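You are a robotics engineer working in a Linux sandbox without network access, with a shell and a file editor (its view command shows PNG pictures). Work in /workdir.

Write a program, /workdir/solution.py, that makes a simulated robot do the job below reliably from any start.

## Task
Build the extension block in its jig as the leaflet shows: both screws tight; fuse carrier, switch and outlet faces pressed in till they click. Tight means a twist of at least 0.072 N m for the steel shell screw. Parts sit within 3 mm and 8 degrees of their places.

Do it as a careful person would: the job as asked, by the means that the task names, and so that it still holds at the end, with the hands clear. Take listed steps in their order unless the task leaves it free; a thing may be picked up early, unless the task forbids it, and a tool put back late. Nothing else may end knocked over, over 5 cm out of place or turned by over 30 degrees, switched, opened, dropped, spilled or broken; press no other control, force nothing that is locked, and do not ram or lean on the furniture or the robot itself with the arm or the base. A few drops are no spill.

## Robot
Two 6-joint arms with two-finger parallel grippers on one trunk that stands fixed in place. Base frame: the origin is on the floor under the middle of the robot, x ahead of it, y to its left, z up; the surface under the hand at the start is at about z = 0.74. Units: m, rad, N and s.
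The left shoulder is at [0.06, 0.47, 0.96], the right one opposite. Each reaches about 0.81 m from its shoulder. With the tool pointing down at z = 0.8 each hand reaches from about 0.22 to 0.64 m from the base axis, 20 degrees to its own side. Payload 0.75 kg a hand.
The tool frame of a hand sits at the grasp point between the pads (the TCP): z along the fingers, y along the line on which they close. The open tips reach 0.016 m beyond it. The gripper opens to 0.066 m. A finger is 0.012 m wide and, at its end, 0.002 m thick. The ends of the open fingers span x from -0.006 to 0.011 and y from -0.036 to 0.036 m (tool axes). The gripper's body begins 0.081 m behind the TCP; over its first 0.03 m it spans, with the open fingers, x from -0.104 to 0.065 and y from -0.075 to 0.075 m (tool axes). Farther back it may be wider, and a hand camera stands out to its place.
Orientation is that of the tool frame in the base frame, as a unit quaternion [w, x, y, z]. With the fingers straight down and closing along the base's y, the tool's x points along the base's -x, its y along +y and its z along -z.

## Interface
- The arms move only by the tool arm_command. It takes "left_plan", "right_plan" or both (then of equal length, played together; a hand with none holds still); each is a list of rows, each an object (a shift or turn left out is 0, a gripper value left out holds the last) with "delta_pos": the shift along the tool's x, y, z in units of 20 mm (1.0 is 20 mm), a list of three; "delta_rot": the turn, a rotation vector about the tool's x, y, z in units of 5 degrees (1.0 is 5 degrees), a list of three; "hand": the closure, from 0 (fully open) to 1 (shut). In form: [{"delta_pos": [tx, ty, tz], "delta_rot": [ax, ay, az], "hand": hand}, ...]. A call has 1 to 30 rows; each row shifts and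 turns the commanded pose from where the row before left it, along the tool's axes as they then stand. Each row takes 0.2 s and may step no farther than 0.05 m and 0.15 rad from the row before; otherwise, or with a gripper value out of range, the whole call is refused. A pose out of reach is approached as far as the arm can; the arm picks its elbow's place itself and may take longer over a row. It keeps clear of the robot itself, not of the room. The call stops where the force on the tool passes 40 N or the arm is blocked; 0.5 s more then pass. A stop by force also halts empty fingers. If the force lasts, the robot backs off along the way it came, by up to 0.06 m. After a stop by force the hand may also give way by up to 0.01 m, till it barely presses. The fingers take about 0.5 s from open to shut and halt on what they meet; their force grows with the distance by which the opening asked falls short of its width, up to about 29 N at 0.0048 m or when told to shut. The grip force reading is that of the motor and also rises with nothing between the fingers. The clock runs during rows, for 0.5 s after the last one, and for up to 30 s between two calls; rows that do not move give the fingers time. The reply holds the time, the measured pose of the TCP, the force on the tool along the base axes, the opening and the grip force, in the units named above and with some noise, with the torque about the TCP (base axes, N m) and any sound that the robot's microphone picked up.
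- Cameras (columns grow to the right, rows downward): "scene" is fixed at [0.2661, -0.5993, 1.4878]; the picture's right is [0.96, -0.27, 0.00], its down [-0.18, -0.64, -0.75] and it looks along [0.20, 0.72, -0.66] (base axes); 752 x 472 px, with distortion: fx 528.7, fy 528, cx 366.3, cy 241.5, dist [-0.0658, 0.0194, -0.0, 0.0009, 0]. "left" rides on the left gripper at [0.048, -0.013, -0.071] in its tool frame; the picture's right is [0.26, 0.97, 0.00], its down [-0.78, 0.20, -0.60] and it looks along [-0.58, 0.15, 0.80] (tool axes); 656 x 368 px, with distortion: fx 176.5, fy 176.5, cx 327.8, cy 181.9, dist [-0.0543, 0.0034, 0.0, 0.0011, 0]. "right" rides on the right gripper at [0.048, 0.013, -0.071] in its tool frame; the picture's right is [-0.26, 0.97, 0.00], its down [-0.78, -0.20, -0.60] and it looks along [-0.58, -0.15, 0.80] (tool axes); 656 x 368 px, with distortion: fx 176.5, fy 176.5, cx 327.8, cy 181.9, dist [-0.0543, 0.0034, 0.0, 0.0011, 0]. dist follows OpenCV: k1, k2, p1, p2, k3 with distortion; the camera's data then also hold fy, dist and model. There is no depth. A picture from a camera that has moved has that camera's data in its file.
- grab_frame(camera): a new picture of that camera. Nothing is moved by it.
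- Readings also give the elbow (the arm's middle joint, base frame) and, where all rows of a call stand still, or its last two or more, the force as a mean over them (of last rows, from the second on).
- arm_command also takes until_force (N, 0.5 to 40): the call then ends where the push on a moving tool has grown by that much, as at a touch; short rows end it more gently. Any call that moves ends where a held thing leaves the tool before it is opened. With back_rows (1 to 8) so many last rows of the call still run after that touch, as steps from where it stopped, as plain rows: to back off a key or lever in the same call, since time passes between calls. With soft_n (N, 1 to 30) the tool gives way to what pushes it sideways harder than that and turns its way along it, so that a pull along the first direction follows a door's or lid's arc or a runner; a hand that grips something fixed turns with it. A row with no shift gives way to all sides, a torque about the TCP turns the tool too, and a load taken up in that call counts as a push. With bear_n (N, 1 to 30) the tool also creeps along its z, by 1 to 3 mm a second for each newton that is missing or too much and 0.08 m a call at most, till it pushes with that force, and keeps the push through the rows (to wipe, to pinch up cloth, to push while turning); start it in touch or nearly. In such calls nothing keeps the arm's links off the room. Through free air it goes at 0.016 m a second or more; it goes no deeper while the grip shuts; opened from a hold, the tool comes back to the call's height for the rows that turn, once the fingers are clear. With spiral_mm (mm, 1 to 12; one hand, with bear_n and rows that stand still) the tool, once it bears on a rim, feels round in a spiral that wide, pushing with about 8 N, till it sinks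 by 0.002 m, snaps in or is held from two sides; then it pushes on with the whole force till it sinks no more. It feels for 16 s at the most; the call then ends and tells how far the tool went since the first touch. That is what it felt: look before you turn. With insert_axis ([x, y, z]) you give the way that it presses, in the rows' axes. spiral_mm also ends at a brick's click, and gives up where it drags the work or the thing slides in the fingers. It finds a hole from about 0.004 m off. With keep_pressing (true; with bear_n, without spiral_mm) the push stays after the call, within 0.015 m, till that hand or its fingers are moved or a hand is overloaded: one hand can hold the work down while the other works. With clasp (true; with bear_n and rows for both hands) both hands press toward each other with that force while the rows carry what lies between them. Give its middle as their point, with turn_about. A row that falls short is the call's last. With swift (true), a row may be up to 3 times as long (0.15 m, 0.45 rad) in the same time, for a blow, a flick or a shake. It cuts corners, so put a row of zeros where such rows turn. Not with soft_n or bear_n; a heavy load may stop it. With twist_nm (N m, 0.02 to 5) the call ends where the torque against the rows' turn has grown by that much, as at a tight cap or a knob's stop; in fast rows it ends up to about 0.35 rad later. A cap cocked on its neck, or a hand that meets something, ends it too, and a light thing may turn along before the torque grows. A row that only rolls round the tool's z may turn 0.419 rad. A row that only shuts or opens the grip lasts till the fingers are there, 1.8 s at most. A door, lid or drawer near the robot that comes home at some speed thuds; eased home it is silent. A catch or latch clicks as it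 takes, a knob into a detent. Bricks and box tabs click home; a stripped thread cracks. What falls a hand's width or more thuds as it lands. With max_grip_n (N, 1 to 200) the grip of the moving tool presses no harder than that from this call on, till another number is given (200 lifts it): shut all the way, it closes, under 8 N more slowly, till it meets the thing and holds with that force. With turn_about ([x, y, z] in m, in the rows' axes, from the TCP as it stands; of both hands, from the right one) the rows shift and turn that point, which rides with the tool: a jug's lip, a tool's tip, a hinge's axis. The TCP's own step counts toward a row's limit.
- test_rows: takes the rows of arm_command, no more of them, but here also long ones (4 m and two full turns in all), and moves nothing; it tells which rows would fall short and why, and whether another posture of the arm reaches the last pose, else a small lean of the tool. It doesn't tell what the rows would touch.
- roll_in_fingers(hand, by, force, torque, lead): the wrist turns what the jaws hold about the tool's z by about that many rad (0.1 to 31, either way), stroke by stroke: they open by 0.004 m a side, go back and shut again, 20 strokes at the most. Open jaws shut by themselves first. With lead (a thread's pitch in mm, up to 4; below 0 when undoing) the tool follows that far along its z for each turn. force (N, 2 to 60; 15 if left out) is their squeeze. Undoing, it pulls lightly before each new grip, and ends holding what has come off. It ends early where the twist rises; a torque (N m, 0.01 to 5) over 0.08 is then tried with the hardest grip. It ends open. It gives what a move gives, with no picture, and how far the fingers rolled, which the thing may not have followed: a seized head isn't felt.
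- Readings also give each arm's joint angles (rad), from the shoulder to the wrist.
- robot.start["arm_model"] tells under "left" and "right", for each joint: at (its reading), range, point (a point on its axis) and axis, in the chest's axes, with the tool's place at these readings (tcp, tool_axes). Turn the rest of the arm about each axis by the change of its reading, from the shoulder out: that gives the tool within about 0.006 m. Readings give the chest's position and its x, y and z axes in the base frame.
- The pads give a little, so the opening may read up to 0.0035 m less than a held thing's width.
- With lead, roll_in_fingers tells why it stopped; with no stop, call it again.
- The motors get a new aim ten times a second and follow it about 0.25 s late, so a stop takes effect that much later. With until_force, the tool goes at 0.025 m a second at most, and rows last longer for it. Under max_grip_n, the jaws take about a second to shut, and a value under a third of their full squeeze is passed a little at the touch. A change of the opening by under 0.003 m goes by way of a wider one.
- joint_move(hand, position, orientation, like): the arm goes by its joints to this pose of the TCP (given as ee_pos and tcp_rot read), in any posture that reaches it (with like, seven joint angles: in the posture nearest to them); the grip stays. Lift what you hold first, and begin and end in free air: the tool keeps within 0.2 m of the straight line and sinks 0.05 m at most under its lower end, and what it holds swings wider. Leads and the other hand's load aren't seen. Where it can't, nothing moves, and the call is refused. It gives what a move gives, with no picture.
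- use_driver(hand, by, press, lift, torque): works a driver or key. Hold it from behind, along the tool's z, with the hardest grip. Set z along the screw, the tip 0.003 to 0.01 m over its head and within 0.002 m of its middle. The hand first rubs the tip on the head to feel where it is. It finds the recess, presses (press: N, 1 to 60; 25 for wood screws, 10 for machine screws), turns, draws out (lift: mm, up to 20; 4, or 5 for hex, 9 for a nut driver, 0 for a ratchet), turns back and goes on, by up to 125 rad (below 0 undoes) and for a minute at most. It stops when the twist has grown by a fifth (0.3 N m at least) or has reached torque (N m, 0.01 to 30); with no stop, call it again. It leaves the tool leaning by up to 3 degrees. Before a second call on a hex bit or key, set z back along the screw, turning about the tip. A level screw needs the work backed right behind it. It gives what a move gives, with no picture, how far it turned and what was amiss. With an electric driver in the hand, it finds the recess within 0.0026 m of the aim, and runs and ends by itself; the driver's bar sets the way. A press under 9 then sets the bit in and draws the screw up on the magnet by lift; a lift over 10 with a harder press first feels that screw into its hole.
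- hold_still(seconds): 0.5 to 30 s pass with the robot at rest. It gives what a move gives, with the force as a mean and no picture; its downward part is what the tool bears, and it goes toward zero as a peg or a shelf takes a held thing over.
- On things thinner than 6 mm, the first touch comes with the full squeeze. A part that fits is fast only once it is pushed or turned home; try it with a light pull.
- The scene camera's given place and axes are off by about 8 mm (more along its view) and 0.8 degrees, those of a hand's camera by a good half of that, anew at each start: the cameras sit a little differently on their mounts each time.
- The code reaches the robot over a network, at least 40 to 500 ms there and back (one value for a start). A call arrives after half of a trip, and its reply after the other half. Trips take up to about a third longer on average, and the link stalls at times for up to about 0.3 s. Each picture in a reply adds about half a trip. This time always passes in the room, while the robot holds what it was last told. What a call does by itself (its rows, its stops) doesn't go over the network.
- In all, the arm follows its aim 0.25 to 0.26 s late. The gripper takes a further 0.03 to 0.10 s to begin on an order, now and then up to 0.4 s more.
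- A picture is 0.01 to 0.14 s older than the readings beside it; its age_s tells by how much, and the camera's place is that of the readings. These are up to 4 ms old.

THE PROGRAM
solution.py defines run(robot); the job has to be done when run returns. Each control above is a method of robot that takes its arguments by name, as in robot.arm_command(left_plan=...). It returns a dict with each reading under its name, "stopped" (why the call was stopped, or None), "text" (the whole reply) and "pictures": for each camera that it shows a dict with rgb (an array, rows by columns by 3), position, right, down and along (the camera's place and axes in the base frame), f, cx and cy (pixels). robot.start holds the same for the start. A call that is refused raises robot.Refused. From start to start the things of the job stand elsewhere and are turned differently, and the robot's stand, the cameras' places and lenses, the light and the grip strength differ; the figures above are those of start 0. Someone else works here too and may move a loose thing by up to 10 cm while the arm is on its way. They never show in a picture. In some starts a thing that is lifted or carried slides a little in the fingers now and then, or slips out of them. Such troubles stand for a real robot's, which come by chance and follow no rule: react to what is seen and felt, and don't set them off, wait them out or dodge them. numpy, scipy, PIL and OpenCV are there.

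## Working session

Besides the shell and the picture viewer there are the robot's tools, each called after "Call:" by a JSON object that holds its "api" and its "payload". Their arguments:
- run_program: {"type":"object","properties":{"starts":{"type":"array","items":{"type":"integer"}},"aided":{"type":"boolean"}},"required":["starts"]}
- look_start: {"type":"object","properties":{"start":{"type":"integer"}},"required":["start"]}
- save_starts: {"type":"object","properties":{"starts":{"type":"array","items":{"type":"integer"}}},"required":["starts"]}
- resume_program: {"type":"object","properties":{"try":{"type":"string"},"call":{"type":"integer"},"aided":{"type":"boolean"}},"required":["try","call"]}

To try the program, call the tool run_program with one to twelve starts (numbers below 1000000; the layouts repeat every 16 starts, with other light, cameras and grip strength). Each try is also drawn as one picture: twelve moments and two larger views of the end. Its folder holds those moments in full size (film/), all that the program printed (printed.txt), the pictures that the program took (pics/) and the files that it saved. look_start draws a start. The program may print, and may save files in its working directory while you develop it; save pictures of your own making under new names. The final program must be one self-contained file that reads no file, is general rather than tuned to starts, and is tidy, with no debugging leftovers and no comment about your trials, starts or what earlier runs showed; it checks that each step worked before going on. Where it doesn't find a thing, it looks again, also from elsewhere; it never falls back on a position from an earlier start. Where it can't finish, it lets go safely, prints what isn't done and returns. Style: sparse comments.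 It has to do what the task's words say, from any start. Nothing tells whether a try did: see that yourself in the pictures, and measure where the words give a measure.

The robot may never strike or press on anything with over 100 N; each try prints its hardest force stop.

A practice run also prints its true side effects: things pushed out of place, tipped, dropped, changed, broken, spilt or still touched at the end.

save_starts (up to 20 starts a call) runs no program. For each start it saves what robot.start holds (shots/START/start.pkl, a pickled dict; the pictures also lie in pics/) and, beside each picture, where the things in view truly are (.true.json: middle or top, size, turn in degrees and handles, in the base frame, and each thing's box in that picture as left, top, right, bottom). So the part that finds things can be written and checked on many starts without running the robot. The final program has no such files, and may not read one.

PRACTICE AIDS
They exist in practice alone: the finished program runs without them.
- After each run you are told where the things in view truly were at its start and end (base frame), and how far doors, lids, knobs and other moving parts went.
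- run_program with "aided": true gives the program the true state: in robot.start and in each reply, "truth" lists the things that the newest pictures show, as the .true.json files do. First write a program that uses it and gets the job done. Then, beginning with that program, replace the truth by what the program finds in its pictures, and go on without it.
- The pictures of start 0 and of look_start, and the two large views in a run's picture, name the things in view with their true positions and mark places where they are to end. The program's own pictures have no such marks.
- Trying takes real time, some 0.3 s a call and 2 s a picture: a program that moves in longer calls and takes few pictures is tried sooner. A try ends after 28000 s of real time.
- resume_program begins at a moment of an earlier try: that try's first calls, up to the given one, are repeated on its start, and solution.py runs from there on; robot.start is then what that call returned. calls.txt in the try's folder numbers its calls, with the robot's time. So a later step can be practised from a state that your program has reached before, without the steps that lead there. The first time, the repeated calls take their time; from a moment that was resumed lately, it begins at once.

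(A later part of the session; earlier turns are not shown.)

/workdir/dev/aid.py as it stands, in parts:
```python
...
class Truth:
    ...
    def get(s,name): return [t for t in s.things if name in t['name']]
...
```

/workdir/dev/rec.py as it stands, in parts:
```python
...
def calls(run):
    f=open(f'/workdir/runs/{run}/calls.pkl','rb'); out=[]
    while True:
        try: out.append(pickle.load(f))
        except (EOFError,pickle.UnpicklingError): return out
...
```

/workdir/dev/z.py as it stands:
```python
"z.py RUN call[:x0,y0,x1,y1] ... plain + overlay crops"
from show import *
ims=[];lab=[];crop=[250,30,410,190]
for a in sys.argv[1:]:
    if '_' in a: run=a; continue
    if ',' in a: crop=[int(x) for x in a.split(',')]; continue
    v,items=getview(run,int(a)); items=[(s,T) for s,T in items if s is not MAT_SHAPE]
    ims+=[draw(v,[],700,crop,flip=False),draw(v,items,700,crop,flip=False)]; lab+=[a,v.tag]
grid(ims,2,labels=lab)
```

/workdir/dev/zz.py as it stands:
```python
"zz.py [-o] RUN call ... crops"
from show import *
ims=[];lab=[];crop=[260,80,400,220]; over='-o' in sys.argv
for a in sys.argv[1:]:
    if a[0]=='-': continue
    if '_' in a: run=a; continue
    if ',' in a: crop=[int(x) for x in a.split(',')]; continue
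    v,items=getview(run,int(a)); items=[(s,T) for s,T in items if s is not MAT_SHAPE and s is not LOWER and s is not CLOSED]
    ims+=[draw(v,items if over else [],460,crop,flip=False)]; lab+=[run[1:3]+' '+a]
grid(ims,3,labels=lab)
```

```bash
cd /workdir/runs/016_start5; grep -vE "   peck|   look|   sink|   felt|  at |width" log.txt | cut -c1-210 | head -150
```

```text
[1 1146s c2] plan contact strip 0.36
[1 1146s c2] pick contact strip left cost 0.36 0.36 tilt 0.16 q [-0.561  0.525  1.825  0.003  0.79   0.99 ]
[6 1158s c3]   refit contact strip 1.15 0.56 0.76 [-0.8 -0.7 -0.  -0.6 -2.4  0.2] err [ 1. -1.  0.] tilt 0/0 yaw 90/-90.0
[16 1179s c4]   held contact strip 0.99 [-1.4  0.1  0.4 -0.1 -0.3  0.1] err [ 0. -0.  0.] tilt 1/0 yaw -90/90.0
[16 1179s c4] CHECKPOINT carried
[28 1201s c4]    landed [-0.7, -0.4, -6.7, -0.3] true z -6 c [-1, 1, -7] t 0
[28 1201s c4] IN contact strip [-0.7, -0.4, -6.7, -0.3] true z -6 c [-1, 1, -7] t 0
[28 1201s c4] CHECKPOINT in
[29 1202s c4]    press 1 [-0.2, -0.1, -6.8, -0.3] true z -6 c [0, 1, -7] t 0 []
[30 1204s c4]    press 3 [-0.4, 0.1, -6.6, -0.3] true z -6 c [0, 1, -7] t 0 []
[34 1209s c4] DONE contact strip true [-37.  10.  12.] yaw 180 tilt 0 z [3, 22] 0.54 0.54 [0.3 0.4 0.2 0.4 2.7 4.2] []
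[34 1209s c4] CHECKPOINT contact strip 0
[34 1209s c5] plan contact strip 0.36
[34 1209s c5] pick contact strip left cost 0.36 0.36 tilt 0.44 q [-0.513  0.606  1.669  0.004  0.86   1.037]
[39 1223s c5]   refit contact strip 1.06 0.52 0.68 [-2.4 -0.8 -0.  -0.1 -1.7 -2.8] err [ 0. -1.  0.] tilt 1/8 yaw 90/-90.0
[49 1243s c6]   held contact strip 0.98 [-1.   0.   0.   0.1 -0.2  0. ] err [-0. -1.  0.] tilt 0/0 yaw -89/91.0
[49 1243s c6] CHECKPOINT carried
[62 1267s c6]    landed [0.6, -0.2, -6.5, 0.2] true z -6 c [0, 0, -7] t 0
[62 1267s c6] IN contact strip [0.6, -0.2, -6.5, 0.2] true z -6 c [0, 0, -7] t 0
[62 1267s c6] CHECKPOINT in
[63 1268s c6]    press 1 [0.6, -0.2, -6.5, 0.2] true z -6 c [0, 0, -7] t 0 []
[64 1270s c6]    press 3 [0.5, -0.2, -6.5, 0.2] true z -6 c [0, 0, -7] t 0 []
[68 1275s c7] DONE contact strip true [-37.  -9.  12.] yaw 180 tilt 0 z [3, 22] 0.58 0.55 [0.4 0.3 0.5 0.2 1.9 1.5] []
[68 1275s c7] CHECKPOINT contact strip 1
[68 1275s c7] plan switch 0.12
[68 1275s c7] pick switch right cost 0.12 0.03 tilt 7.5 q [ 0.897  0.82   1.255 -0.023  1.196 -0.155]
[73 1287s c7]   refit switch 1.2 0.38 0.73 [  6.2   6.4  -0.4   0.9   0.3 -48.2] err [-1.  0. -1.] tilt 0/0 yaw -123/-122.0
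[77 1291s c8]   refit switch 1.25 0.44 0.73 [ 0.   0.  -0.2  0.7 -0.4 21.1] err [-1.  0. -1.] tilt 0/0 yaw -122/-122.0
[88 1313s c8] CHECKPOINT carried
[100 1345s c9] AB 0.05 [1.6, 2.8, 11.1, 0.2] [0.8, 0.5, 0.7, 0.1]
[109 1385s c9] AB 0.01 [-0.2, 5.5, 10.4, 0.4] [1.0, 0.8, 0.9, 0.1]
[118 1438s c9] AB 0.0 [-2.6, 6.3, 10.3, 0.5] [1.1, 0.6, 0.9, 0.1]
[122 1446s c9]    landed [-3.3, 6.5, 2.4, 0.7] true z 0 c [2, 6, 1] t 3
[123 1446s c10]   held switch 0.89 [ -0.5   0.5   0.8   0.1 -12.9  -0. ] err [-0. -2.  1.] tilt 12/3 yaw 91/90.0
[123 1446s c10]   on rim [-3.7, 5.8, 1.4, 0.8] true z 0 c [2, 6, 1] t 3
[136 1494s c10]    landed [-0.0, 3.0, 2.4, -0.3] true z -1 c [3, 4, 2] t 7
[137 1494s c10]   held switch 1.23 [-0.4  0.   0.4  0.1 -0.8 -0.2] err [-0. -3. -0.] tilt 7/7 yaw 90/90.0
[137 1494s c10]   on rim [-0.7, 2.7, 1.7, -0.1] true z -1 c [4, 4, 2] t 7
[152 1554s c10]    landed [-1.0, 3.1, 2.0, 0.2] true z 0 c [3, 5, 3] t 8
[153 1554s c11]   held switch 1.24 [-0.3  0.   0.   0.1 -0.6 -0.2] err [ 1. -3. -1.] tilt 8/8 yaw 90/90.0
[153 1554s c11]   on rim [-1.5, 2.5, 1.8, 0.5] true z 0 c [3, 5, 3] t 8
[167 1617s c11] TROUBLE the switch does not go in
[178 1632s c12] set down switch [165.   45.   -0.2] [-1.  -0.4  0.2 -1.8 -1.4 -1.6] 8
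[181 1637s c12]    err [ 1. -7. -0.] tilt 0/0 yaw 90/89.0
[181 1637s c12] plan switch 0.12
[181 1637s c12] pick switch right cost 0.12 0.03 tilt 7.5 q [0.677 0.795 1.304 0.126 0.966 2.165]
[185 1642s c12]   refit switch 1.26 0.43 0.79 [ -1.9   7.   -0.4   1.   -1.9 -19.8] err [-1. -0. -1.] tilt 0/0 yaw 89/89.0
[189 1646s c13]   refit switch 1.31 0.5 0.75 [ 0.1 -0.1 -0.5 -3.8  0.  18.4] err [-1. -0. -1.] tilt 0/0 yaw 90/89.0
[198 1660s c13] CHECKPOINT carried
[207 1680s c13]    landed [2.9, 2.0, -0.3, 0.3] true z 0 c [3, 2, 1] t 1
[208 1680s c14]   held switch 0.98 [ 0.3  0.5 -0.8  0.  -2.   0.1] err [ 0.  0. -0.] tilt 1/1 yaw 90/90.0
[208 1680s c14]   on rim [2.7, 1.7, 0.4, 0.2] true z 0 c [3, 2, 1] t 1
[209 1685s c14] IN switch [-1.1, 0.4, -5.2, 0.1] true z -6 c [0, 0, -4] t 1
[209 1685s c14] CHECKPOINT in
[210 1686s c14]    >> arm_command  heard: snap
[210 1686s c14]    press 4 [-0.8, -0.3, -6.6, 0.1] true z -7 c [0, 0, -6] t 1 ['snap']
[214 1691s c14] DONE switch true [56.  0. 19.] yaw 179 tilt 0 z [3, 35] 0.56 0.5 [ 0.3 -0.2 -0.8 -8.7 -1.5  6.7] ['snap']
[214 1691s c14] CHECKPOINT switch 0
[220 1707s c16] plan fuse carrier 2.62
[220 1707s c17]   rest 0.37 0.89
[220 1707s c17] pick fuse carrier right cost 0.37 0.03 tilt 7.5 q [ 1.063  0.588  1.712 -0.11   0.94  -0.68 ]
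[224 1712s c17]   refit fuse carrier 1.13 0.48 0.86 [-0.6  0.7 -0.1 -1.1 -0.4  2. ] err [-1.  1. -0.] tilt 0/0 yaw -167/-167.0
[240 1739s c17] set down fuse carrier [135.  -45.   -0.2] [ 1.4  0.4 -0.7  6.7 -3.8  2.9] 0
[243 1744s c18]    err [-0.  1. -0.] tilt 0/0 yaw -90/-90.0
[243 1744s c18] plan fuse carrier 0.89
[243 1744s c18] pick fuse carrier right cost 0.89 0.62 tilt 15.0 q [ 0.954  0.883  1.136 -0.158  1.338 -0.579]
[248 1754s c18]   refit fuse carrier 1.18 0.53 0.87 [ 0.4 -0.2  0.1 -0.6  0.  -9.1] err [-0.  0. -0.] tilt 0/0 yaw -91/-90.0
[259 1777s c19] CHECKPOINT carried
[267 1796s c19]    landed [3.9, 0.9, -0.3, 0.1] true z 0 c [4, 0, 0] t 0
[268 1796s c19]   held fuse carrier 1.46 [ 0.3  0.2 -0.1 -0.   0.1  0.2] err [-1. -0. -0.] tilt 1/0 yaw 90/89.0
[268 1796s c19]   on rim [3.7, 0.6, 0.0, -0.2] true z 0 c [4, 0, 0] t 0
[270 1806s c19] IN fuse carrier [-0.2, -0.2, -5.1, 0.2] true z -5 c [0, 1, -5] t 1
[270 1806s c19] CHECKPOINT in
[271 1808s c19]    >> arm_command  heard: snap
[271 1808s c19]    press 4 [0.1, -0.2, -6.7, 0.2] true z -7 c [0, 0, -7] t 0 ['snap']
[275 1813s c20] DONE fuse carrier true [28.  0. 18.] yaw 180 tilt 0 z [3, 33] 0.56 0.86 [-0.3  0.  -0.1 10.8  0.4  2.8] ['snap']
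[275 1813s c20] CHECKPOINT fuse carrier 0
[275 1813s c20] plan cord sleeve 2.21
[275 1813s c20] pick cord sleeve left cost 2.21 1.02 tilt 14.9 q [-0.621  1.121  0.676 -0.063  1.597 -0.241]
[280 1825s c20]   refit cord sleeve 1.06 0.45 0.78 [-0.3 -0.3 -0.1 -0.7 -0.6  5.9] err [ 0. -0. -1.] tilt 0/0 yaw 158/158.0
[291 1846s c21] CHECKPOINT carried
[300 1866s c21]    landed [-2.6, 0.6, -1.6, 0.2] true z 0 c [-5, 1, 0] t 1
[301 1866s c22]   held cord sleeve 1.0 [-0.9 -0.2 -1.1  0.  -0.1 -0.1] err [ 1. -1. -0.] tilt 1/1 yaw -90/-90.0
[301 1866s c22]   on rim [-4.5, 0.5, -0.5, 0.3] true z 0 c [-5, 1, 0] t 1
[306 1890s c22] IN cord sleeve [-0.9, -0.8, -4.9, -0.0] true z -4 c [-1, 0, -4] t 0
[306 1890s c22] CHECKPOINT in
[307 1892s c22]    press 1 [-0.0, -0.3, -5.1, -0.0] true z -4 c [0, 1, -4] t 0 []
[308 1893s c22]    press 3 [0.1, 0.0, -5.2, 0.4] true z -4 c [0, 1, -4] t 0 []
[312 1898s c22] DONE cord sleeve true [106.   1.  13.] yaw 0 tilt 0 z [3, 23] 0.51 0.69 [ 0.4 -0.2 -0.7  0.  -0.5  6.7] []
[312 1898s c22] CHECKPOINT cord sleeve 0
[312 1898s c23] plan upper shell 0.36
[312 1898s c23] pick upper shell left cost 0.36 0.36 tilt 0.31 q [-1.048  0.739  1.425  0.001  0.972  0.509]
[317 1910s c23]   refit upper shell 1.39 0.78 0.78 [ 9.9  1.  -0.8 -5.1  3.3  7. ] err [-0.  1. -1.] tilt 1/0 yaw -90/-89.0
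[321 1914s c23]   refit upper shell 1.41 0.78 0.81 [-0.1 -0.1 -0.2 -1.6  1.4 -0.6] err [-0.  1. -1.] tilt 1/0 yaw -90/-89.0
[328 1926s c24]    >> arm_command stopped in row 5 (left hand): the held thing left the tool; the commanded pose is now the measured one stopped in row 5 (left hand): the held thing left the tool; the commanded
[328 1926s c24] TROUBLE the arm was stopped on its way
[340 1965s c32] plan upper shell 0.36
[340 1965s c32] pick upper shell left cost 0.36 0.36 tilt 0.0 q [-1.032  0.761  1.381  0.     0.999  0.524]
[344 1972s c32]   refit upper shell 1.42 0.79 0.81 [-0.   1.3 -0.6 -9.7  1.9  2.5] err [-0.  1. -1.] tilt 1/0 yaw -90/-90.0
[353 1986s c33]   held upper shell 0.96 [-0.3 -0.1  0.7  0.2 -0.1  0.1] err [ 1.  3. -1.] tilt 0/1 yaw -90/-89.0
[353 1986s c33] CHECKPOINT carried
[361 2004s c33]    landed [0.3, 0.9, 0.1, 0.3] true z 0 c [1, 1, 1] t 0
[362 2004s c34]   held upper shell 0.99 [-0.1 -0.  -0.   0.1 -0.3  0. ] err [ 1.  2. -1.] tilt 0/0 yaw -90/-89.0
[362 2004s c34]   on rim [0.4, 0.6, 0.3, 0.3] true z 0 c [1, 1, 1] t 0
[373 2024s c34]    landed [-0.8, -0.2, -5.7, -0.0] true z -5 c [0, 0, -5] t 0
[373 2024s c34] IN upper shell [-0.8, -0.2, -5.7, -0.0] true z -5 c [0, 0, -5] t 0
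[373 2024s c34] CHECKPOINT in
[374 2025s c34]    press 1 [-0.8, -0.1, -5.6, -0.0] true z -5 c [0, 0, -5] t 0 []
[375 2027s c34]    press 3 [-0.7, -0.2, -5.6, -0.0] true z -5 c [0, 0, -5] t 0 []
[379 2032s c35] DONE upper shell true [ 0.  0. 23.] yaw 0 tilt 0 z [16, 30] 0.76 0.38 [ 0.  -0.1 -0.1 -0.7 -0.8 -0.3] []
[379 2032s c35] CHECKPOINT upper shell 0
[385 2049s c37]   find 0.94 err [ 1. -1.  1.] tilt 81/81 yaw 96/155.0
[392 2066s c40]   find 0.88 err [ 1. -2.  1.] tilt 81/81 yaw 124/-173.0
[392 2066s c40] plan screw 4.97
[392 2066s c40] pick screw left cost 4.97 3.32 tilt 43.94 q [-0.214  0.449  2.521 -1.717  0.726 -0.246]
[397 2083s c40]   refit screw 0.95 0.47 0.68 [ 1.3  0.1 -0.2 25.  -2.5 34.3] err [ 2. -1.  1.] tilt 80/81 yaw -84/155.0
[408 2107s c41] CHECKPOINT carried
[417 2125s c41]    landed [-0.8, 2.2, -2.1, 0.1] true z -1 c [-2, 2, 0] t 6
[418 2125s c42]   held screw 0.64 [-2.   0.2 -0.1 -0.  -3.2  0. ] err [ 1.  1. -0.] tilt 4/6 yaw 60/-102.0
[418 2125s c42]   on rim [-2.6, 2.1, -0.1, 0.0] true z -1 c [-2, 2, 0] t 6
[420 2132s c42] IN screw [-0.3, 0.5, -11.3, -0.1] true z -11 c [0, 0, -11] t 0
[420 2132s c42] CHECKPOINT in
[421 2134s c42]    press 1 [-0.6, 0.0, -11.4, -0.2] true z -11 c [0, 0, -11] t 0 []
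[422 2135s c42]    press 3 [-0.7, 0.0, -11.5, -0.2] true z -11 c [0, 0, -11] t 0 []
[426 2140s c42] DONE screw true [-100.    0.   29.] yaw -12 tilt 0 z [19, 39] 0.46 0.31 [-0.2  0.5 -0.6 -1.4 -1.5 -0.1] []
[426 2140s c42] CHECKPOINT screw 0
[426 2140s c42] plan screw 5.53
[426 2140s c43]   rest 4.84 0.0
[426 2140s c43] pick screw left cost 4.84 3.87 tilt 43.98 q [-0.311  0.439  2.586 -2.406  0.678 -0.112]
[431 2155s c43]   refit screw 0.98 0.48 0.71 [-0.1 -0.2 -0.1 17.8  7.6 16.6] err [ 1. -2.  1.] tilt 80/81 yaw -56/-173.0
[449 2188s c44] set down screw [  15. -135.    0.] [ 1.2 -2.  -1.  -5.5 -4.3  3.2] 1
[452 2193s c44]    err [ 0.  2. -0.] tilt 0/0 yaw 60/-101.0
[452 2193s c44] plan screw 0.0
[452 2193s c44] pick screw right cost 0.0 0.0 tilt 0.0 q [1.148 0.884 1.108 0.    1.15  2.18 ]
[457 2205s c45]   refit screw 0.96 0.38 0.74 [ 1.3 -2.5  0.   0.2  0.1  4.1] err [ 2. -1. -0.] tilt 0/0 yaw 60/-101.0
[468 2229s c45] CHECKPOINT carried
[479 2250s c45]    landed [-1.2, 3.7, -2.7, -0.1] true z 0 c [-1, 4, 0] t 1
[480 2250s c46]   held screw 0.39 [ 0.1  0.1 -2.1 -0.   2.9  0. ] err [-2.  1. -0.] tilt 4/0 yaw -90/108.0
[480 2250s c46]   on rim [-1.0, 3.1, 0.2, -0.1] true z 0 c [-1, 4, 0] t 0
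[483 2261s c46] IN screw [-0.8, -0.9, -7.3, 0.0] true z -8 c [-1, 0, -8] t 1
[483 2261s c46] CHECKPOINT in
[484 2262s c46]    press 1 [0.1, -2.0, -11.0, 0.0] true z -11 c [0, -1, -11] t 0 []
[485 2264s c46]    press 3 [-0.1, -1.7, -11.1, 0.0] true z -11 c [0, -1, -11] t 0 []
[489 2269s c47] DONE screw true [79.  0. 29.] yaw 198 tilt 0 z [19, 39] 0.39 0.36 [ 0.2 -0.5 -0.4  0.2  0.3 -0.1] []
[489 2269s c47] CHECKPOINT screw 1
[497 2286s c47] at [ 0.2 -0.   0.5 -1.1 -2.7 -1. ] [-0.74   0.643  1.507  0.001  0.989  0.031] true [-100.    0.   29.] yaw -12 tilt 0 z [19, 39]
[497 2286s c47] CHECKPOINT roll
[498 2288s c47] grip 0.01 [-0.  -0.3  0.4 -3.8 -3.7 -1.1]
[500 2311s c47]    >> roll_in_fingers the twist at the wrist rose to the torque asked for fingers rolled: 1.222 strokes: 2 stopped: the twist at the wrist rose to the torque asked for
[500 2311s c47] rolled 3 23s [   -0.9    -1.5    -0.3     0.9   -10.4 -1780.5] 0.04 true [-100.   -1.   29.] yaw -82 tilt 0 z [19, 39]
```

View /workdir/runs/016_start5/film.png

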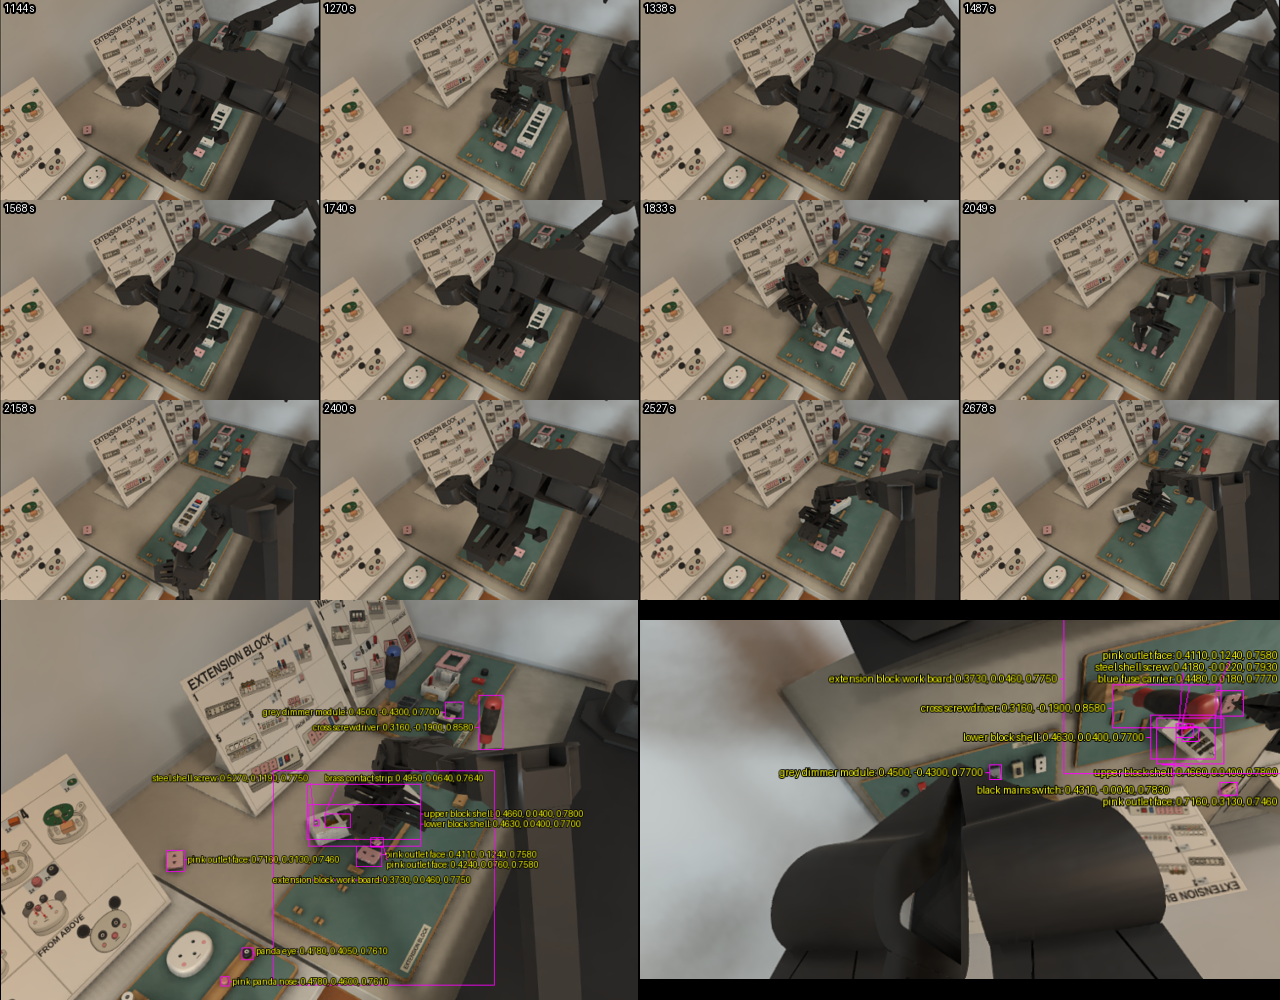

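```bash
cd /workdir/runs/016_start5; awk -F'[[ ]' '$2>=500' log.txt | grep -vE "   peck|   sink|   felt|  at |width" | cut -c1-250 | head -60; grep -E "^\[(9[0-9]|10[0-9]|11[0-9]) " log.txt | grep peck | cut -c1-150 | awk 'NR%3==0'
```

```text
[500 2311s c47]    >> roll_in_fingers the twist at the wrist rose to the torque asked for fingers rolled: 1.222 strokes: 2 stopped: the twist at the wrist rose to the torque asked for
[500 2311s c47] rolled 3 23s [   -0.9    -1.5    -0.3     0.9   -10.4 -1780.5] 0.04 true [-100.   -1.   29.] yaw -82 tilt 0 z [19, 39]
[502 2374s c47]    >> roll_in_fingers it has come off its thread and is still held heard: pop fingers rolled: 0.279 strokes: 2 stopped: it has come off its thread and is still held
[502 2374s c47] rolled 6 63s [    1.2    -3.7    -3.     25.2    13.  -3003.9] 0.01 true [-100.   -0.   29.] yaw 246 tilt 0 z [19, 39]
[504 2387s c48]    >> roll_in_fingers the grip shut on nothing fingers rolled: 0.0 strokes: 0 stopped: the grip shut on nothing
[504 2387s c48] rolled 12 13s [    3.6    -6.5    -2.3    54.2     3.5 -3016.4] 0.0 true [-100.   -0.   29.] yaw 249 tilt 0 z [19, 39]
[509 2392s c48]    look 0.76 302 [  2.1  -0.5   0.5   4.8   6.8 -12.2]
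[509 2392s c48] TIGHT true [-100.   -0.   29.] yaw 249 tilt 0 z [19, 39]
[514 2407s c48]    look 0.71 247 [ -0.4  -0.7  -0.9  -0.3 -10.1   0.9]
[517 2411s c49] at [ 0.9 -0.2  0.9  2.4 -2.5 -0. ] [ 0.888  0.946  0.918 -0.     1.274  0.088] true [79. -0. 29.] yaw 198 tilt 0 z [19, 39]
[517 2411s c49] CHECKPOINT roll
[518 2413s c49] grip 0.01 [ 0.9 -0.2  0.8  2.4 -2.5 -0. ]
[520 2448s c49]    >> roll_in_fingers it has come off its thread and is still held heard: pop fingers rolled: 2.217 strokes: 5 stopped: it has come off its thread and is still held
[520 2448s c49] rolled 3 35s [   -0.4    -1.7    -2.6    -5.6    28.5 -3003.6] 0.01 true [79.  1. 28.] yaw 73 tilt 0 z [18, 38]
[522 2508s c49]    >> roll_in_fingers the grip shut on nothing fingers rolled: 0.017 strokes: 1 stopped: the grip shut on nothing
[522 2508s c49] rolled 6 60s [   -3.7     3.9    -1.3   -30.4    44.  -2946.4] 0.02 true [79.  1. 28.] yaw 67 tilt 0 z [18, 38]
[527 2514s c49]    look 0.56 295 [-2.5  0.3  1.5 -1.4 -6.6  2.4]
[527 2514s c49] TIGHT true [79.  0. 34.] yaw 66 tilt 0 z [24, 44]
[527 2514s c49] plan outlet face 0.0
[527 2514s c49] pick outlet face left cost 0.0 0.0 tilt 0.0 q [-0.69   0.503  1.896  0.     0.743 -2.276]
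[532 2525s c49]    look 0.78 126 [-2.  -0.7 -0.5  0.6 -1.   4.9]
[532 2525s c49]   refit outlet face 1.3 0.63 0.87 [ 12.2  -3.3  -0.4   1.1  -0.1 -13.7] err [85.  0. -0.] tilt 0/0 yaw -112/90.0
[536 2529s c49]    look 0.73 139 [-2.1 -1.1 -0.4  3.  -2.4  3.6]
[536 2529s c50]   refit outlet face 1.37 0.69 0.88 [-0.3 -0.2 -0.1 -1.5  0.6 -2.5] err [85.  0. -1.] tilt 0/0 yaw -112/90.0
[545 2542s c50]    look 0.38 293 [-0.7 -1.1  0.1  3.  -1.1  6.1]
[545 2542s c50] CHECKPOINT carried
[554 2561s c50]    landed [2.1, 2.1, -0.5, 0.0] true z 0 c [12, -47, 0] t 0
[555 2561s c50]    look 0.31 296 [ 1.8 -1.8  1.2 -2.1 -0.6  2.4]
[555 2561s c50]   held outlet face 1.37 [-0.8  0.   0.3 -0.1 -1.9  0.2] err [ 52. -11.   1.] tilt 2/0 yaw -111/90.0
[555 2561s c50]   on rim [3.1, 4.0, 0.4, -0.0] true z -1 c [12, -47, 0] t 0
[556 2566s c50] IN outlet face [0.0, -0.3, -4.5, -0.0] true z -6 c [12, -55, -6] t 1
[556 2566s c50] CHECKPOINT in
[557 2568s c50]    press 3 [-2.0, -2.6, -12.9, -0.1] true z -14 c [11, -58, -14] t 0 []
[558 2569s c50]    press 6 [-3.5, -3.7, -25.0, -0.1] true z -26 c [11, -61, -26] t 1 []
[559 2571s c50]    press 9 [-3.4, -3.1, -29.9, -0.0] true z -30 c [12, -61, -30] t 0 []
[563 2576s c51]    look 0.38 299 [-2.1 -0.8 -0.3  4.6 -3.7 -2.3]
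[563 2576s c51] DONE outlet face true [-51. -71.   6.] yaw 209 tilt 0 z [0, 12] 0.19 0.59 [ 1.3 -1.8  0.1  2.4  0.1  4.5] []
[566 2582s c51]   top 4 [ -2.5   3.3 -12. ] true [-51. -71.   6.] yaw 209 tilt 0 z [0, 12] []
[567 2583s c51]   top 7 [ -3.2   3.8 -14.5] true [-51. -71.   6.] yaw 209 tilt 0 z [0, 12] []
[568 2584s c51]   top 10 [ -4.9   5.5 -19.9] true [-51. -71.   6.] yaw 209 tilt 0 z [0, 12] []
[569 2585s c51]   top 14 [ -8.1   8.6 -25.7] true [-51. -71.   6.] yaw 209 tilt 0 z [0, 12] []
[570 2586s c51]   top 18 [ -8.2   8.6 -27.1] true [-51. -71.   6.] yaw 209 tilt 0 z [0, 12] []
[571 2587s c51]   top 22 [ -8.2   8.6 -27.2] true [-51. -71.   6.] yaw 209 tilt 0 z [0, 12] []
[573 2589s c51]    look 0.34 193 [ 0.3 -0.6 -0.1 -1.7  1.9 -0.1]
[573 2589s c51] DONE outlet face true [-51. -71.   6.] yaw 209 tilt 0 z [0, 12] 0.23 0.66 [ 1.  -0.8 -0.3 -0.4  0.3  2.7] []
[573 2589s c51] CHECKPOINT outlet face 0
[573 2589s c51] plan outlet face 0.0
[573 2589s c51] pick outlet face left cost 0.0 0.0 tilt 0.0 q [-0.831  0.43   2.04   0.     0.672 -2.417]
[577 2595s c51]    look 0.73 129 [-1.5 -1.6 -0.2  1.8 -0.5  5.6]
[577 2595s c51]   refit outlet face 1.38 0.69 0.89 [ 11.5   2.   -0.1  -1.4   0.  -13.6] err [118.  24.  -0.] tilt 0/0 yaw -120/90.0
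[581 2599s c51]    look 0.72 127 [-1.7 -1.4 -0.4  1.7 -0.9  6. ]
[581 2599s c52]   refit outlet face 1.38 0.69 0.89 [-0.1  0.2 -0.1 -2.5  1.   3.7] err [118.  24.  -0.] tilt 0/0 yaw -120/90.0
[591 2614s c52]    look 0.41 295 [-0.8 -1.8 -0.1  3.2 -2.   6.5]
[591 2614s c52] CHECKPOINT carried
[598 2631s c52]    landed [3.9, 3.6, 5.0, 0.0] true z 5 c [20, -41, 5] t 1
[599 2631s c52]    look 0.42 289 [-1.4 -0.1  0.3  1.2 -4.1  0.4]
[599 2631s c52]   held outlet face 0.95 [ -0.9   0.2   3.3   0.  -10.3  -0.2] err [46. -8. -3.] tilt 10/1 yaw -119/90.0
[599 2631s c52]   on rim [3.1, 2.1, 2.1, 0.3] true z 5 c [20, -41, 5] t 1
[605 2655s c53] IN outlet face [-0.0, 0.1, -5.2, 0.1] true z -5 c [18, -49, -2] t 8
[605 2655s c53] CHECKPOINT in
[92 1326s c9]    peck [1.6, 2.0, 12.0, 0.0] -> [2.4, 1.1, 10.4, 0.1] miss [-0.2, 0.9, -0.9, 0.1] 878.7 true z 10 c [4, 1, 11] t 1
[95 1333s c9]    peck [1.6, 2.0, 12.0, 0.0] -> [1.0, 3.5, 10.7, 0.3] miss [-0.2, 0.9, -0.9, 0.1] 878.66 true z 10 c [3, 3, 11] t 1
[98 1340s c9]    peck [1.6, 2.0, 12.0, 0.0] -> [2.1, 3.1, 12.5, 0.3] miss [-0.2, 0.9, -0.9, 0.1] 878.76 true z 12 c [4, 3, 13] t 1
[101 1350s c9]    peck [1.6, 2.0, 12.0, 0.0] -> [1.1, 3.6, 9.8, 0.2] miss [-0.2, 0.9, -0.9, 0.1] 878.06 true z 9 c [3, 3, 10] t 1
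[104 1363s c9]    peck [1.6, 2.0, 12.0, 0.0] -> [-0.2, 5.8, 10.2, 0.3] miss [-0.2, 0.9, -0.9, 0.1] 878.69 true z 8 c [4, 5, 10] t 2
[107 1376s c9]    peck [1.6, 2.0, 12.0, 0.0] -> [-1.8, 6.4, 8.6, 0.5] miss [-0.2, 0.9, -0.9, 0.1] 878.29 true z 6 c [3, 6, 8] t 2
[110 1391s c9]    peck [1.6, 2.0, 12.0, 0.0] -> [-0.9, 5.7, 10.0, 0.5] miss [-0.2, 0.9, -0.9, 0.1] 877.8 true z 8 c [3, 5, 9] t 2
[113 1409s c9]    peck [1.6, 2.0, 12.0, 0.0] -> [-2.4, 5.7, 10.8, 0.4] miss [-0.2, 0.9, -0.9, 0.1] 877.68 true z 9 c [2, 5, 10] t 2
[116 1426s c9]    peck [1.6, 2.0, 12.0, 0.0] -> [-2.5, 6.2, 9.9, 0.5] miss [-0.2, 0.9, -0.9, 0.1] 877.36 true z 8 c [2, 6, 9] t 2
[119 1442s c9]    peck [1.6, 2.0, 7.0, 0.0] -> [-3.5, 6.8, 6.0, 0.8] miss [-3.0, 3.7, -0.9, 0.6] 876.75 true z 3 c [2, 6, 5] t 3
```

```bash
cd /workdir/dev; ls ../runs/016_start5/dbg | grep -E "screw|tight" | tr '\n' ' '; python3 zz.py 016_start5 240,60,420,240 $(ls ../runs/016_start5/dbg | grep -E "screw|tight" | cut -c1-4 | sed 's/^0*//' | head -9)
```

```text
0494_screw.pkl 0499_screw.pkl 0501_screw.pkl 0503_screw.pkl 0505_screw.pkl 0509_tight.pkl 0514_screw.pkl 0519_screw.pkl 0521_screw.pkl 0523_screw.pkl 0527_tight.pkl 
```

View /workdir/v/a.png

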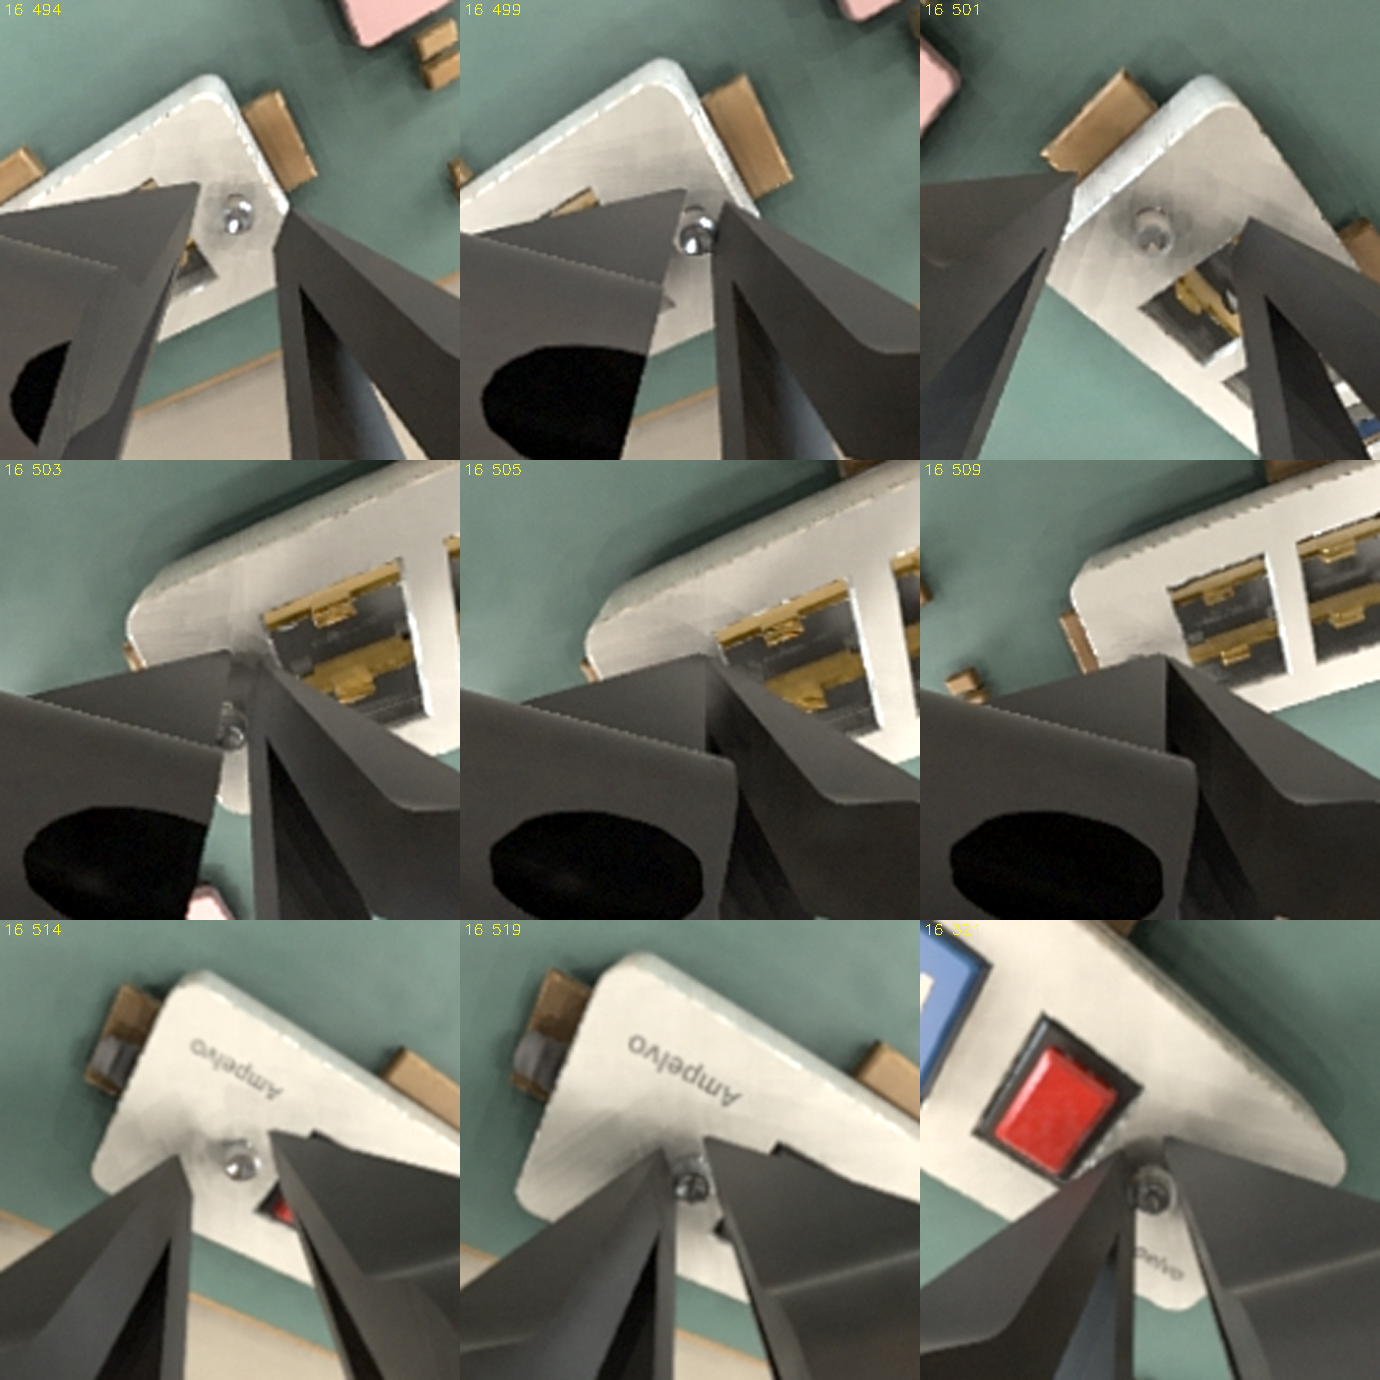

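```bash
cd /workdir/dev; python3 - <<'E'
from rec import *
import numpy as np
L=calls('016_start5')
for c in(498,500,502,504,518,520,522,523,524,525,526,527,528,529,530):
    n,kw,r=L[c]; h='left' if c<510 else 'right'
    sh=[t for t in r.get('truth',[]) if t['name'] in('lower block shell','upper block shell')]
    print(c,n,r['time'],r[h+'_joint angles'],r[h+'_gripper_width'],r[h+'_torque'],r[h+'_ft_force'],[(t['centre'],t['yaw'],t['tilt']) for t in sh])
print([t for t in L[520][2]['truth'] if 'screw' in t['name']]); print(L[500][2].keys())
E
```

```text
498 arm_command 2288.2 [0.728, 0.644, 0.0, 1.497, 0.035, 0.977, -0.075] 0.0077 [-0.13, -0.06, 0.03] [-0.7, 1.4, -1.2] [([0.418, 0.046, 0.775], -90.0, 0), ([0.418, 0.047, 0.765], -90.0, 0)]
500 roll_in_fingers 2311.4 [0.731, 0.642, 0.0, 1.503, 0.035, 0.969, -1.854] 0.035 [-0.02, 0.15, 0.03] [2.5, -0.8, 0.2] [([0.418, 0.046, 0.775], -91.0, 0), ([0.418, 0.046, 0.765], -91.0, 0)]
502 roll_in_fingers 2374.4 [0.738, 0.658, 0.0, 1.485, 0.014, 0.974, -3.056] 0.0059 [-0.01, 0.12, 0.03] [1.2, -0.3, -0.3] [([0.418, 0.047, 0.775], -89.0, 0), ([0.418, 0.046, 0.766], -89.0, 0)]
504 roll_in_fingers 2387.3 [0.744, 0.658, 0.0, 1.482, 0.002, 0.958, -3.058] 0.0001 [0.02, -0.07, 0.01] [-2.0, 0.4, 1.1] [([0.418, 0.047, 0.775], -89.0, 0), ([0.418, 0.047, 0.765], -89.0, 0)]
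518 arm_command 2413.0 [0.866, 0.949, 0.0, 0.901, 0.047, 1.304, 0.068] 0.0078 [0.06, 0.05, 0.03] [5.8, 4.5, 0.5] [([0.418, 0.047, 0.775], -89.0, 0), ([0.418, 0.047, 0.765], -89.0, 0)]
520 roll_in_fingers 2448.4 [0.859, 0.939, 0.0, 0.934, 0.066, 1.274, 3.06] 0.0083 [0.05, -0.12, 0.02] [-6.0, -6.6, -0.3] [([0.418, 0.046, 0.775], -90.0, 0), ([0.418, 0.046, 0.765], -90.0, 0)]
522 roll_in_fingers 2508.2 [0.862, 0.949, 0.0, 0.908, 0.086, 1.292, 3.0] 0.0201 [0.19, 0.06, 0.17] [-5.8, -3.3, 2.8] [([0.419, 0.046, 0.776], -90.0, 1), ([0.418, 0.047, 0.765], -90.0, 0)]Traceback (most recent call last):
  File "<stdin>", line 7, in <module>
KeyError: 'time'
```

```bash
cd /workdir/dev; grep -E "look" ../runs/016_start5/log.txt | awk -F'[[ ]' '$2>=86 && $2<=210' | cut -c1-120; python3 - <<'E'
from rec import *
import numpy as np
L=calls('016_start5')
for c in list(range(89,122,4))+[130,136,145,152,160,166,170,172,178]:
    n,kw,r=L[c]
    if 'time' not in r: continue
    t=[t for t in r['truth'] if 'switch' in t['name']]; sh=[t for t in r['truth'] if t['name']=='lower block shell']
    print(c,r['right_joint angles'],r['right_ee_pos'],t and (t[0]['centre'],t[0]['tilt']),t and np.round((np.array(t[0]['centre'])-r['right_ee_pos'])*1e3,1),sh and sh[0]['centre'])
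E
python3 z.py 016_start5 240,20,420,200 123 137; tail -3 ../runs/016_start5/calls.txt | cut -c1-200; head -3 ../runs/016_start5/calls.txt | cut -c1-200
```

```text
[88 1313s c8]    look 0.5 440 [-0.8 -0.4 -1.1 -1.9 -6.7  4.9]
[123 1446s c9]    look 0.46 448 [ 0.2 -0.1 -0.   2.7 -1.7 -0.9]
[137 1494s c10]    look 0.46 470 [ 0.4 -0.5 -0.1 -0.3  3.1 -0. ]
[153 1554s c11]    look 0.47 473 [ 0.6 -0.2 -0.1  1.   1.7  2.3]
[172 1624s c12]    look 0.52 301 [ 1.1 -0.4 -1.   1.4 -5.5  9.1]
[185 1642s c12]    look 0.56 325 [ 0.1 -0.6 -1.1 -4.8 -0.  -1. ]
[189 1646s c13]    look 0.53 386 [ 0.3 -0.6 -0.7 -3.8 -0.3 -0.3]
[198 1660s c13]    look 0.51 433 [ 0.3 -0.6 -0.9 -2.9 -6.4  9.8]
[208 1680s c14]    look 0.46 455 [-0.1 -0.5 -0.2  3.4 -1.3 -0.3]
89 [0.855, 0.923, 0.0, 0.97, 0.147, 1.162, 2.377] [0.4181, -0.0167, 0.8006] ([0.418, -0.009, 0.787], 0) [ -0.1   7.7 -13.6] [0.418, 0.046, 0.765]
93 [0.855, 0.925, 0.0, 0.963, 0.162, 1.169, 2.374] [0.4166, -0.0144, 0.8024] ([0.416, -0.007, 0.788], 1) [ -0.6   7.4 -14.4] [0.418, 0.046, 0.765]
97 [0.855, 0.922, 0.0, 0.97, 0.159, 1.164, 2.377] [0.4167, -0.0151, 0.8026] ([0.416, -0.007, 0.788], 1) [ -0.7   8.1 -14.6] [0.418, 0.046, 0.765]
101 [0.855, 0.922, 0.0, 0.974, 0.166, 1.164, 2.372] [0.4156, -0.0152, 0.8014] ([0.415, -0.007, 0.787], 1) [ -0.6   8.2 -14.4] [0.418, 0.046, 0.765]
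105 [0.855, 0.911, 0.0, 0.998, 0.168, 1.15, 2.36] [0.4133, -0.0171, 0.8009] ([0.413, -0.007, 0.785], 2) [ -0.3  10.1 -15.9] [0.418, 0.046, 0.765]
109 [0.855, 0.906, 0.0, 1.002, 0.169, 1.152, 2.363] [0.4132, -0.0172, 0.8025] ([0.412, -0.007, 0.787], 2) [ -1.2  10.2 -15.5] [0.418, 0.046, 0.765]
113 [0.853, 0.899, 0.0, 1.018, 0.168, 1.14, 2.363] [0.4134, -0.0187, 0.8024] ([0.413, -0.008, 0.787], 2) [ -0.4  10.7 -15.4] [0.418, 0.046, 0.765]
117 [0.853, 0.899, 0.0, 1.023, 0.166, 1.141, 2.36] [0.4121, -0.0204, 0.7999] ([0.411, -0.01, 0.785], 2) [ -1.1  10.4 -14.9] [0.418, 0.046, 0.765]
121 [0.853, 0.906, 0.0, 1.031, 0.169, 1.117, 2.354] [0.4128, -0.0195, 0.7941] ([0.412, -0.008, 0.778], 3) [ -0.8  11.5 -16.1] [0.418, 0.046, 0.765]
130 [0.853, 0.801, 0.0, 1.271, 0.182, 0.806, 2.313] [0.417, -0.0206, 0.7917] ([0.417, -0.007, 0.778], 8) [  0.   13.6 -13.7] [0.418, 0.046, 0.765]
136 [0.852, 0.796, 0.0, 1.276, 0.209, 0.808, 2.304] [0.4141, -0.0199, 0.7931] ([0.414, -0.006, 0.779], 7) [ -0.1  13.9 -14.1] [0.418, 0.047, 0.765]
145 [0.852, 0.794, 0.0, 1.288, 0.199, 0.777, 2.3] [0.4174, -0.0195, 0.7913] ([0.417, -0.005, 0.778], 9) [ -0.4  14.5 -13.3] [0.418, 0.047, 0.765]
152 [0.852, 0.789, 0.0, 1.29, 0.216, 0.796, 2.29] [0.4137, -0.0203, 0.7933] ([0.413, -0.006, 0.78], 8) [ -0.7  14.3 -13.3] [0.418, 0.047, 0.765]
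160 [0.85, 0.792, 0.0, 1.295, 0.223, 0.766, 2.292] [0.4163, -0.0179, 0.7914] ([0.416, -0.004, 0.778], 9) [ -0.3  13.9 -13.4] [0.418, 0.047, 0.765]
166 [0.852, 0.792, 0.0, 1.292, 0.218, 0.775, 2.288] [0.4158, -0.0183, 0.7924] ([0.415, -0.003, 0.779], 7) [ -0.8  15.3 -13.4] [0.418, 0.047, 0.765]
170 [0.557, 0.649, 0.0, 1.513, 0.499, 0.829, 1.829] [0.4621, -0.1373, 0.8129] ([0.46, -0.122, 0.799], 8) [ -2.1  15.3 -13.9] [0.417, 0.046, 0.765]
178 [0.572, 0.717, 0.0, 1.501, 0.508, 0.77, 1.834] [0.4627, -0.1301, 0.7825] ([0.46, -0.115, 0.769], 8) [ -2.7  15.1 -13.5] [0.417, 0.046, 0.765]
1050 2675.8 s arm_command
1051 2677.8 s arm_command
1052 2678.2 s grab_frame
1 3.9 s arm_command
2 9.9 s arm_command
3 10.2 s grab_frame
```

View /workdir/v/a.png

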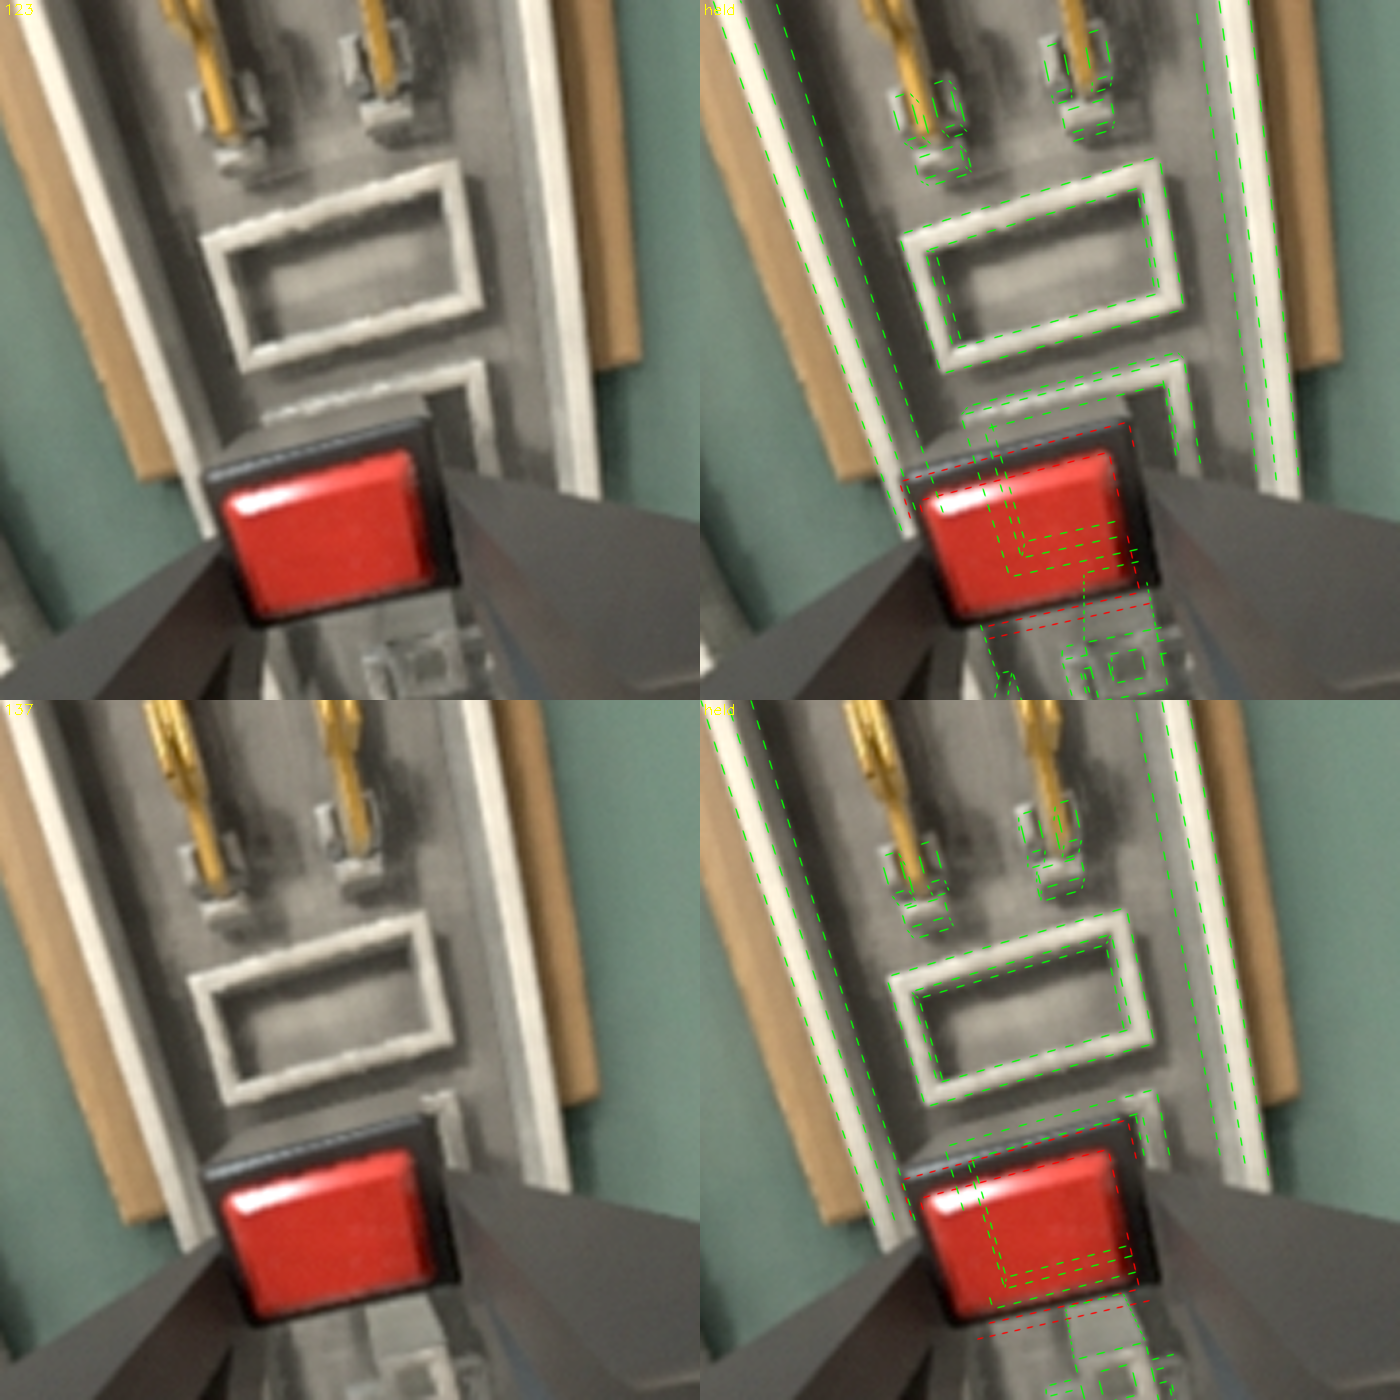

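```bash
cd /workdir/dev; python3 zz.py 016_start5 260,90,400,230 88 123 137 153 172 198
```

```text
(no output)
```

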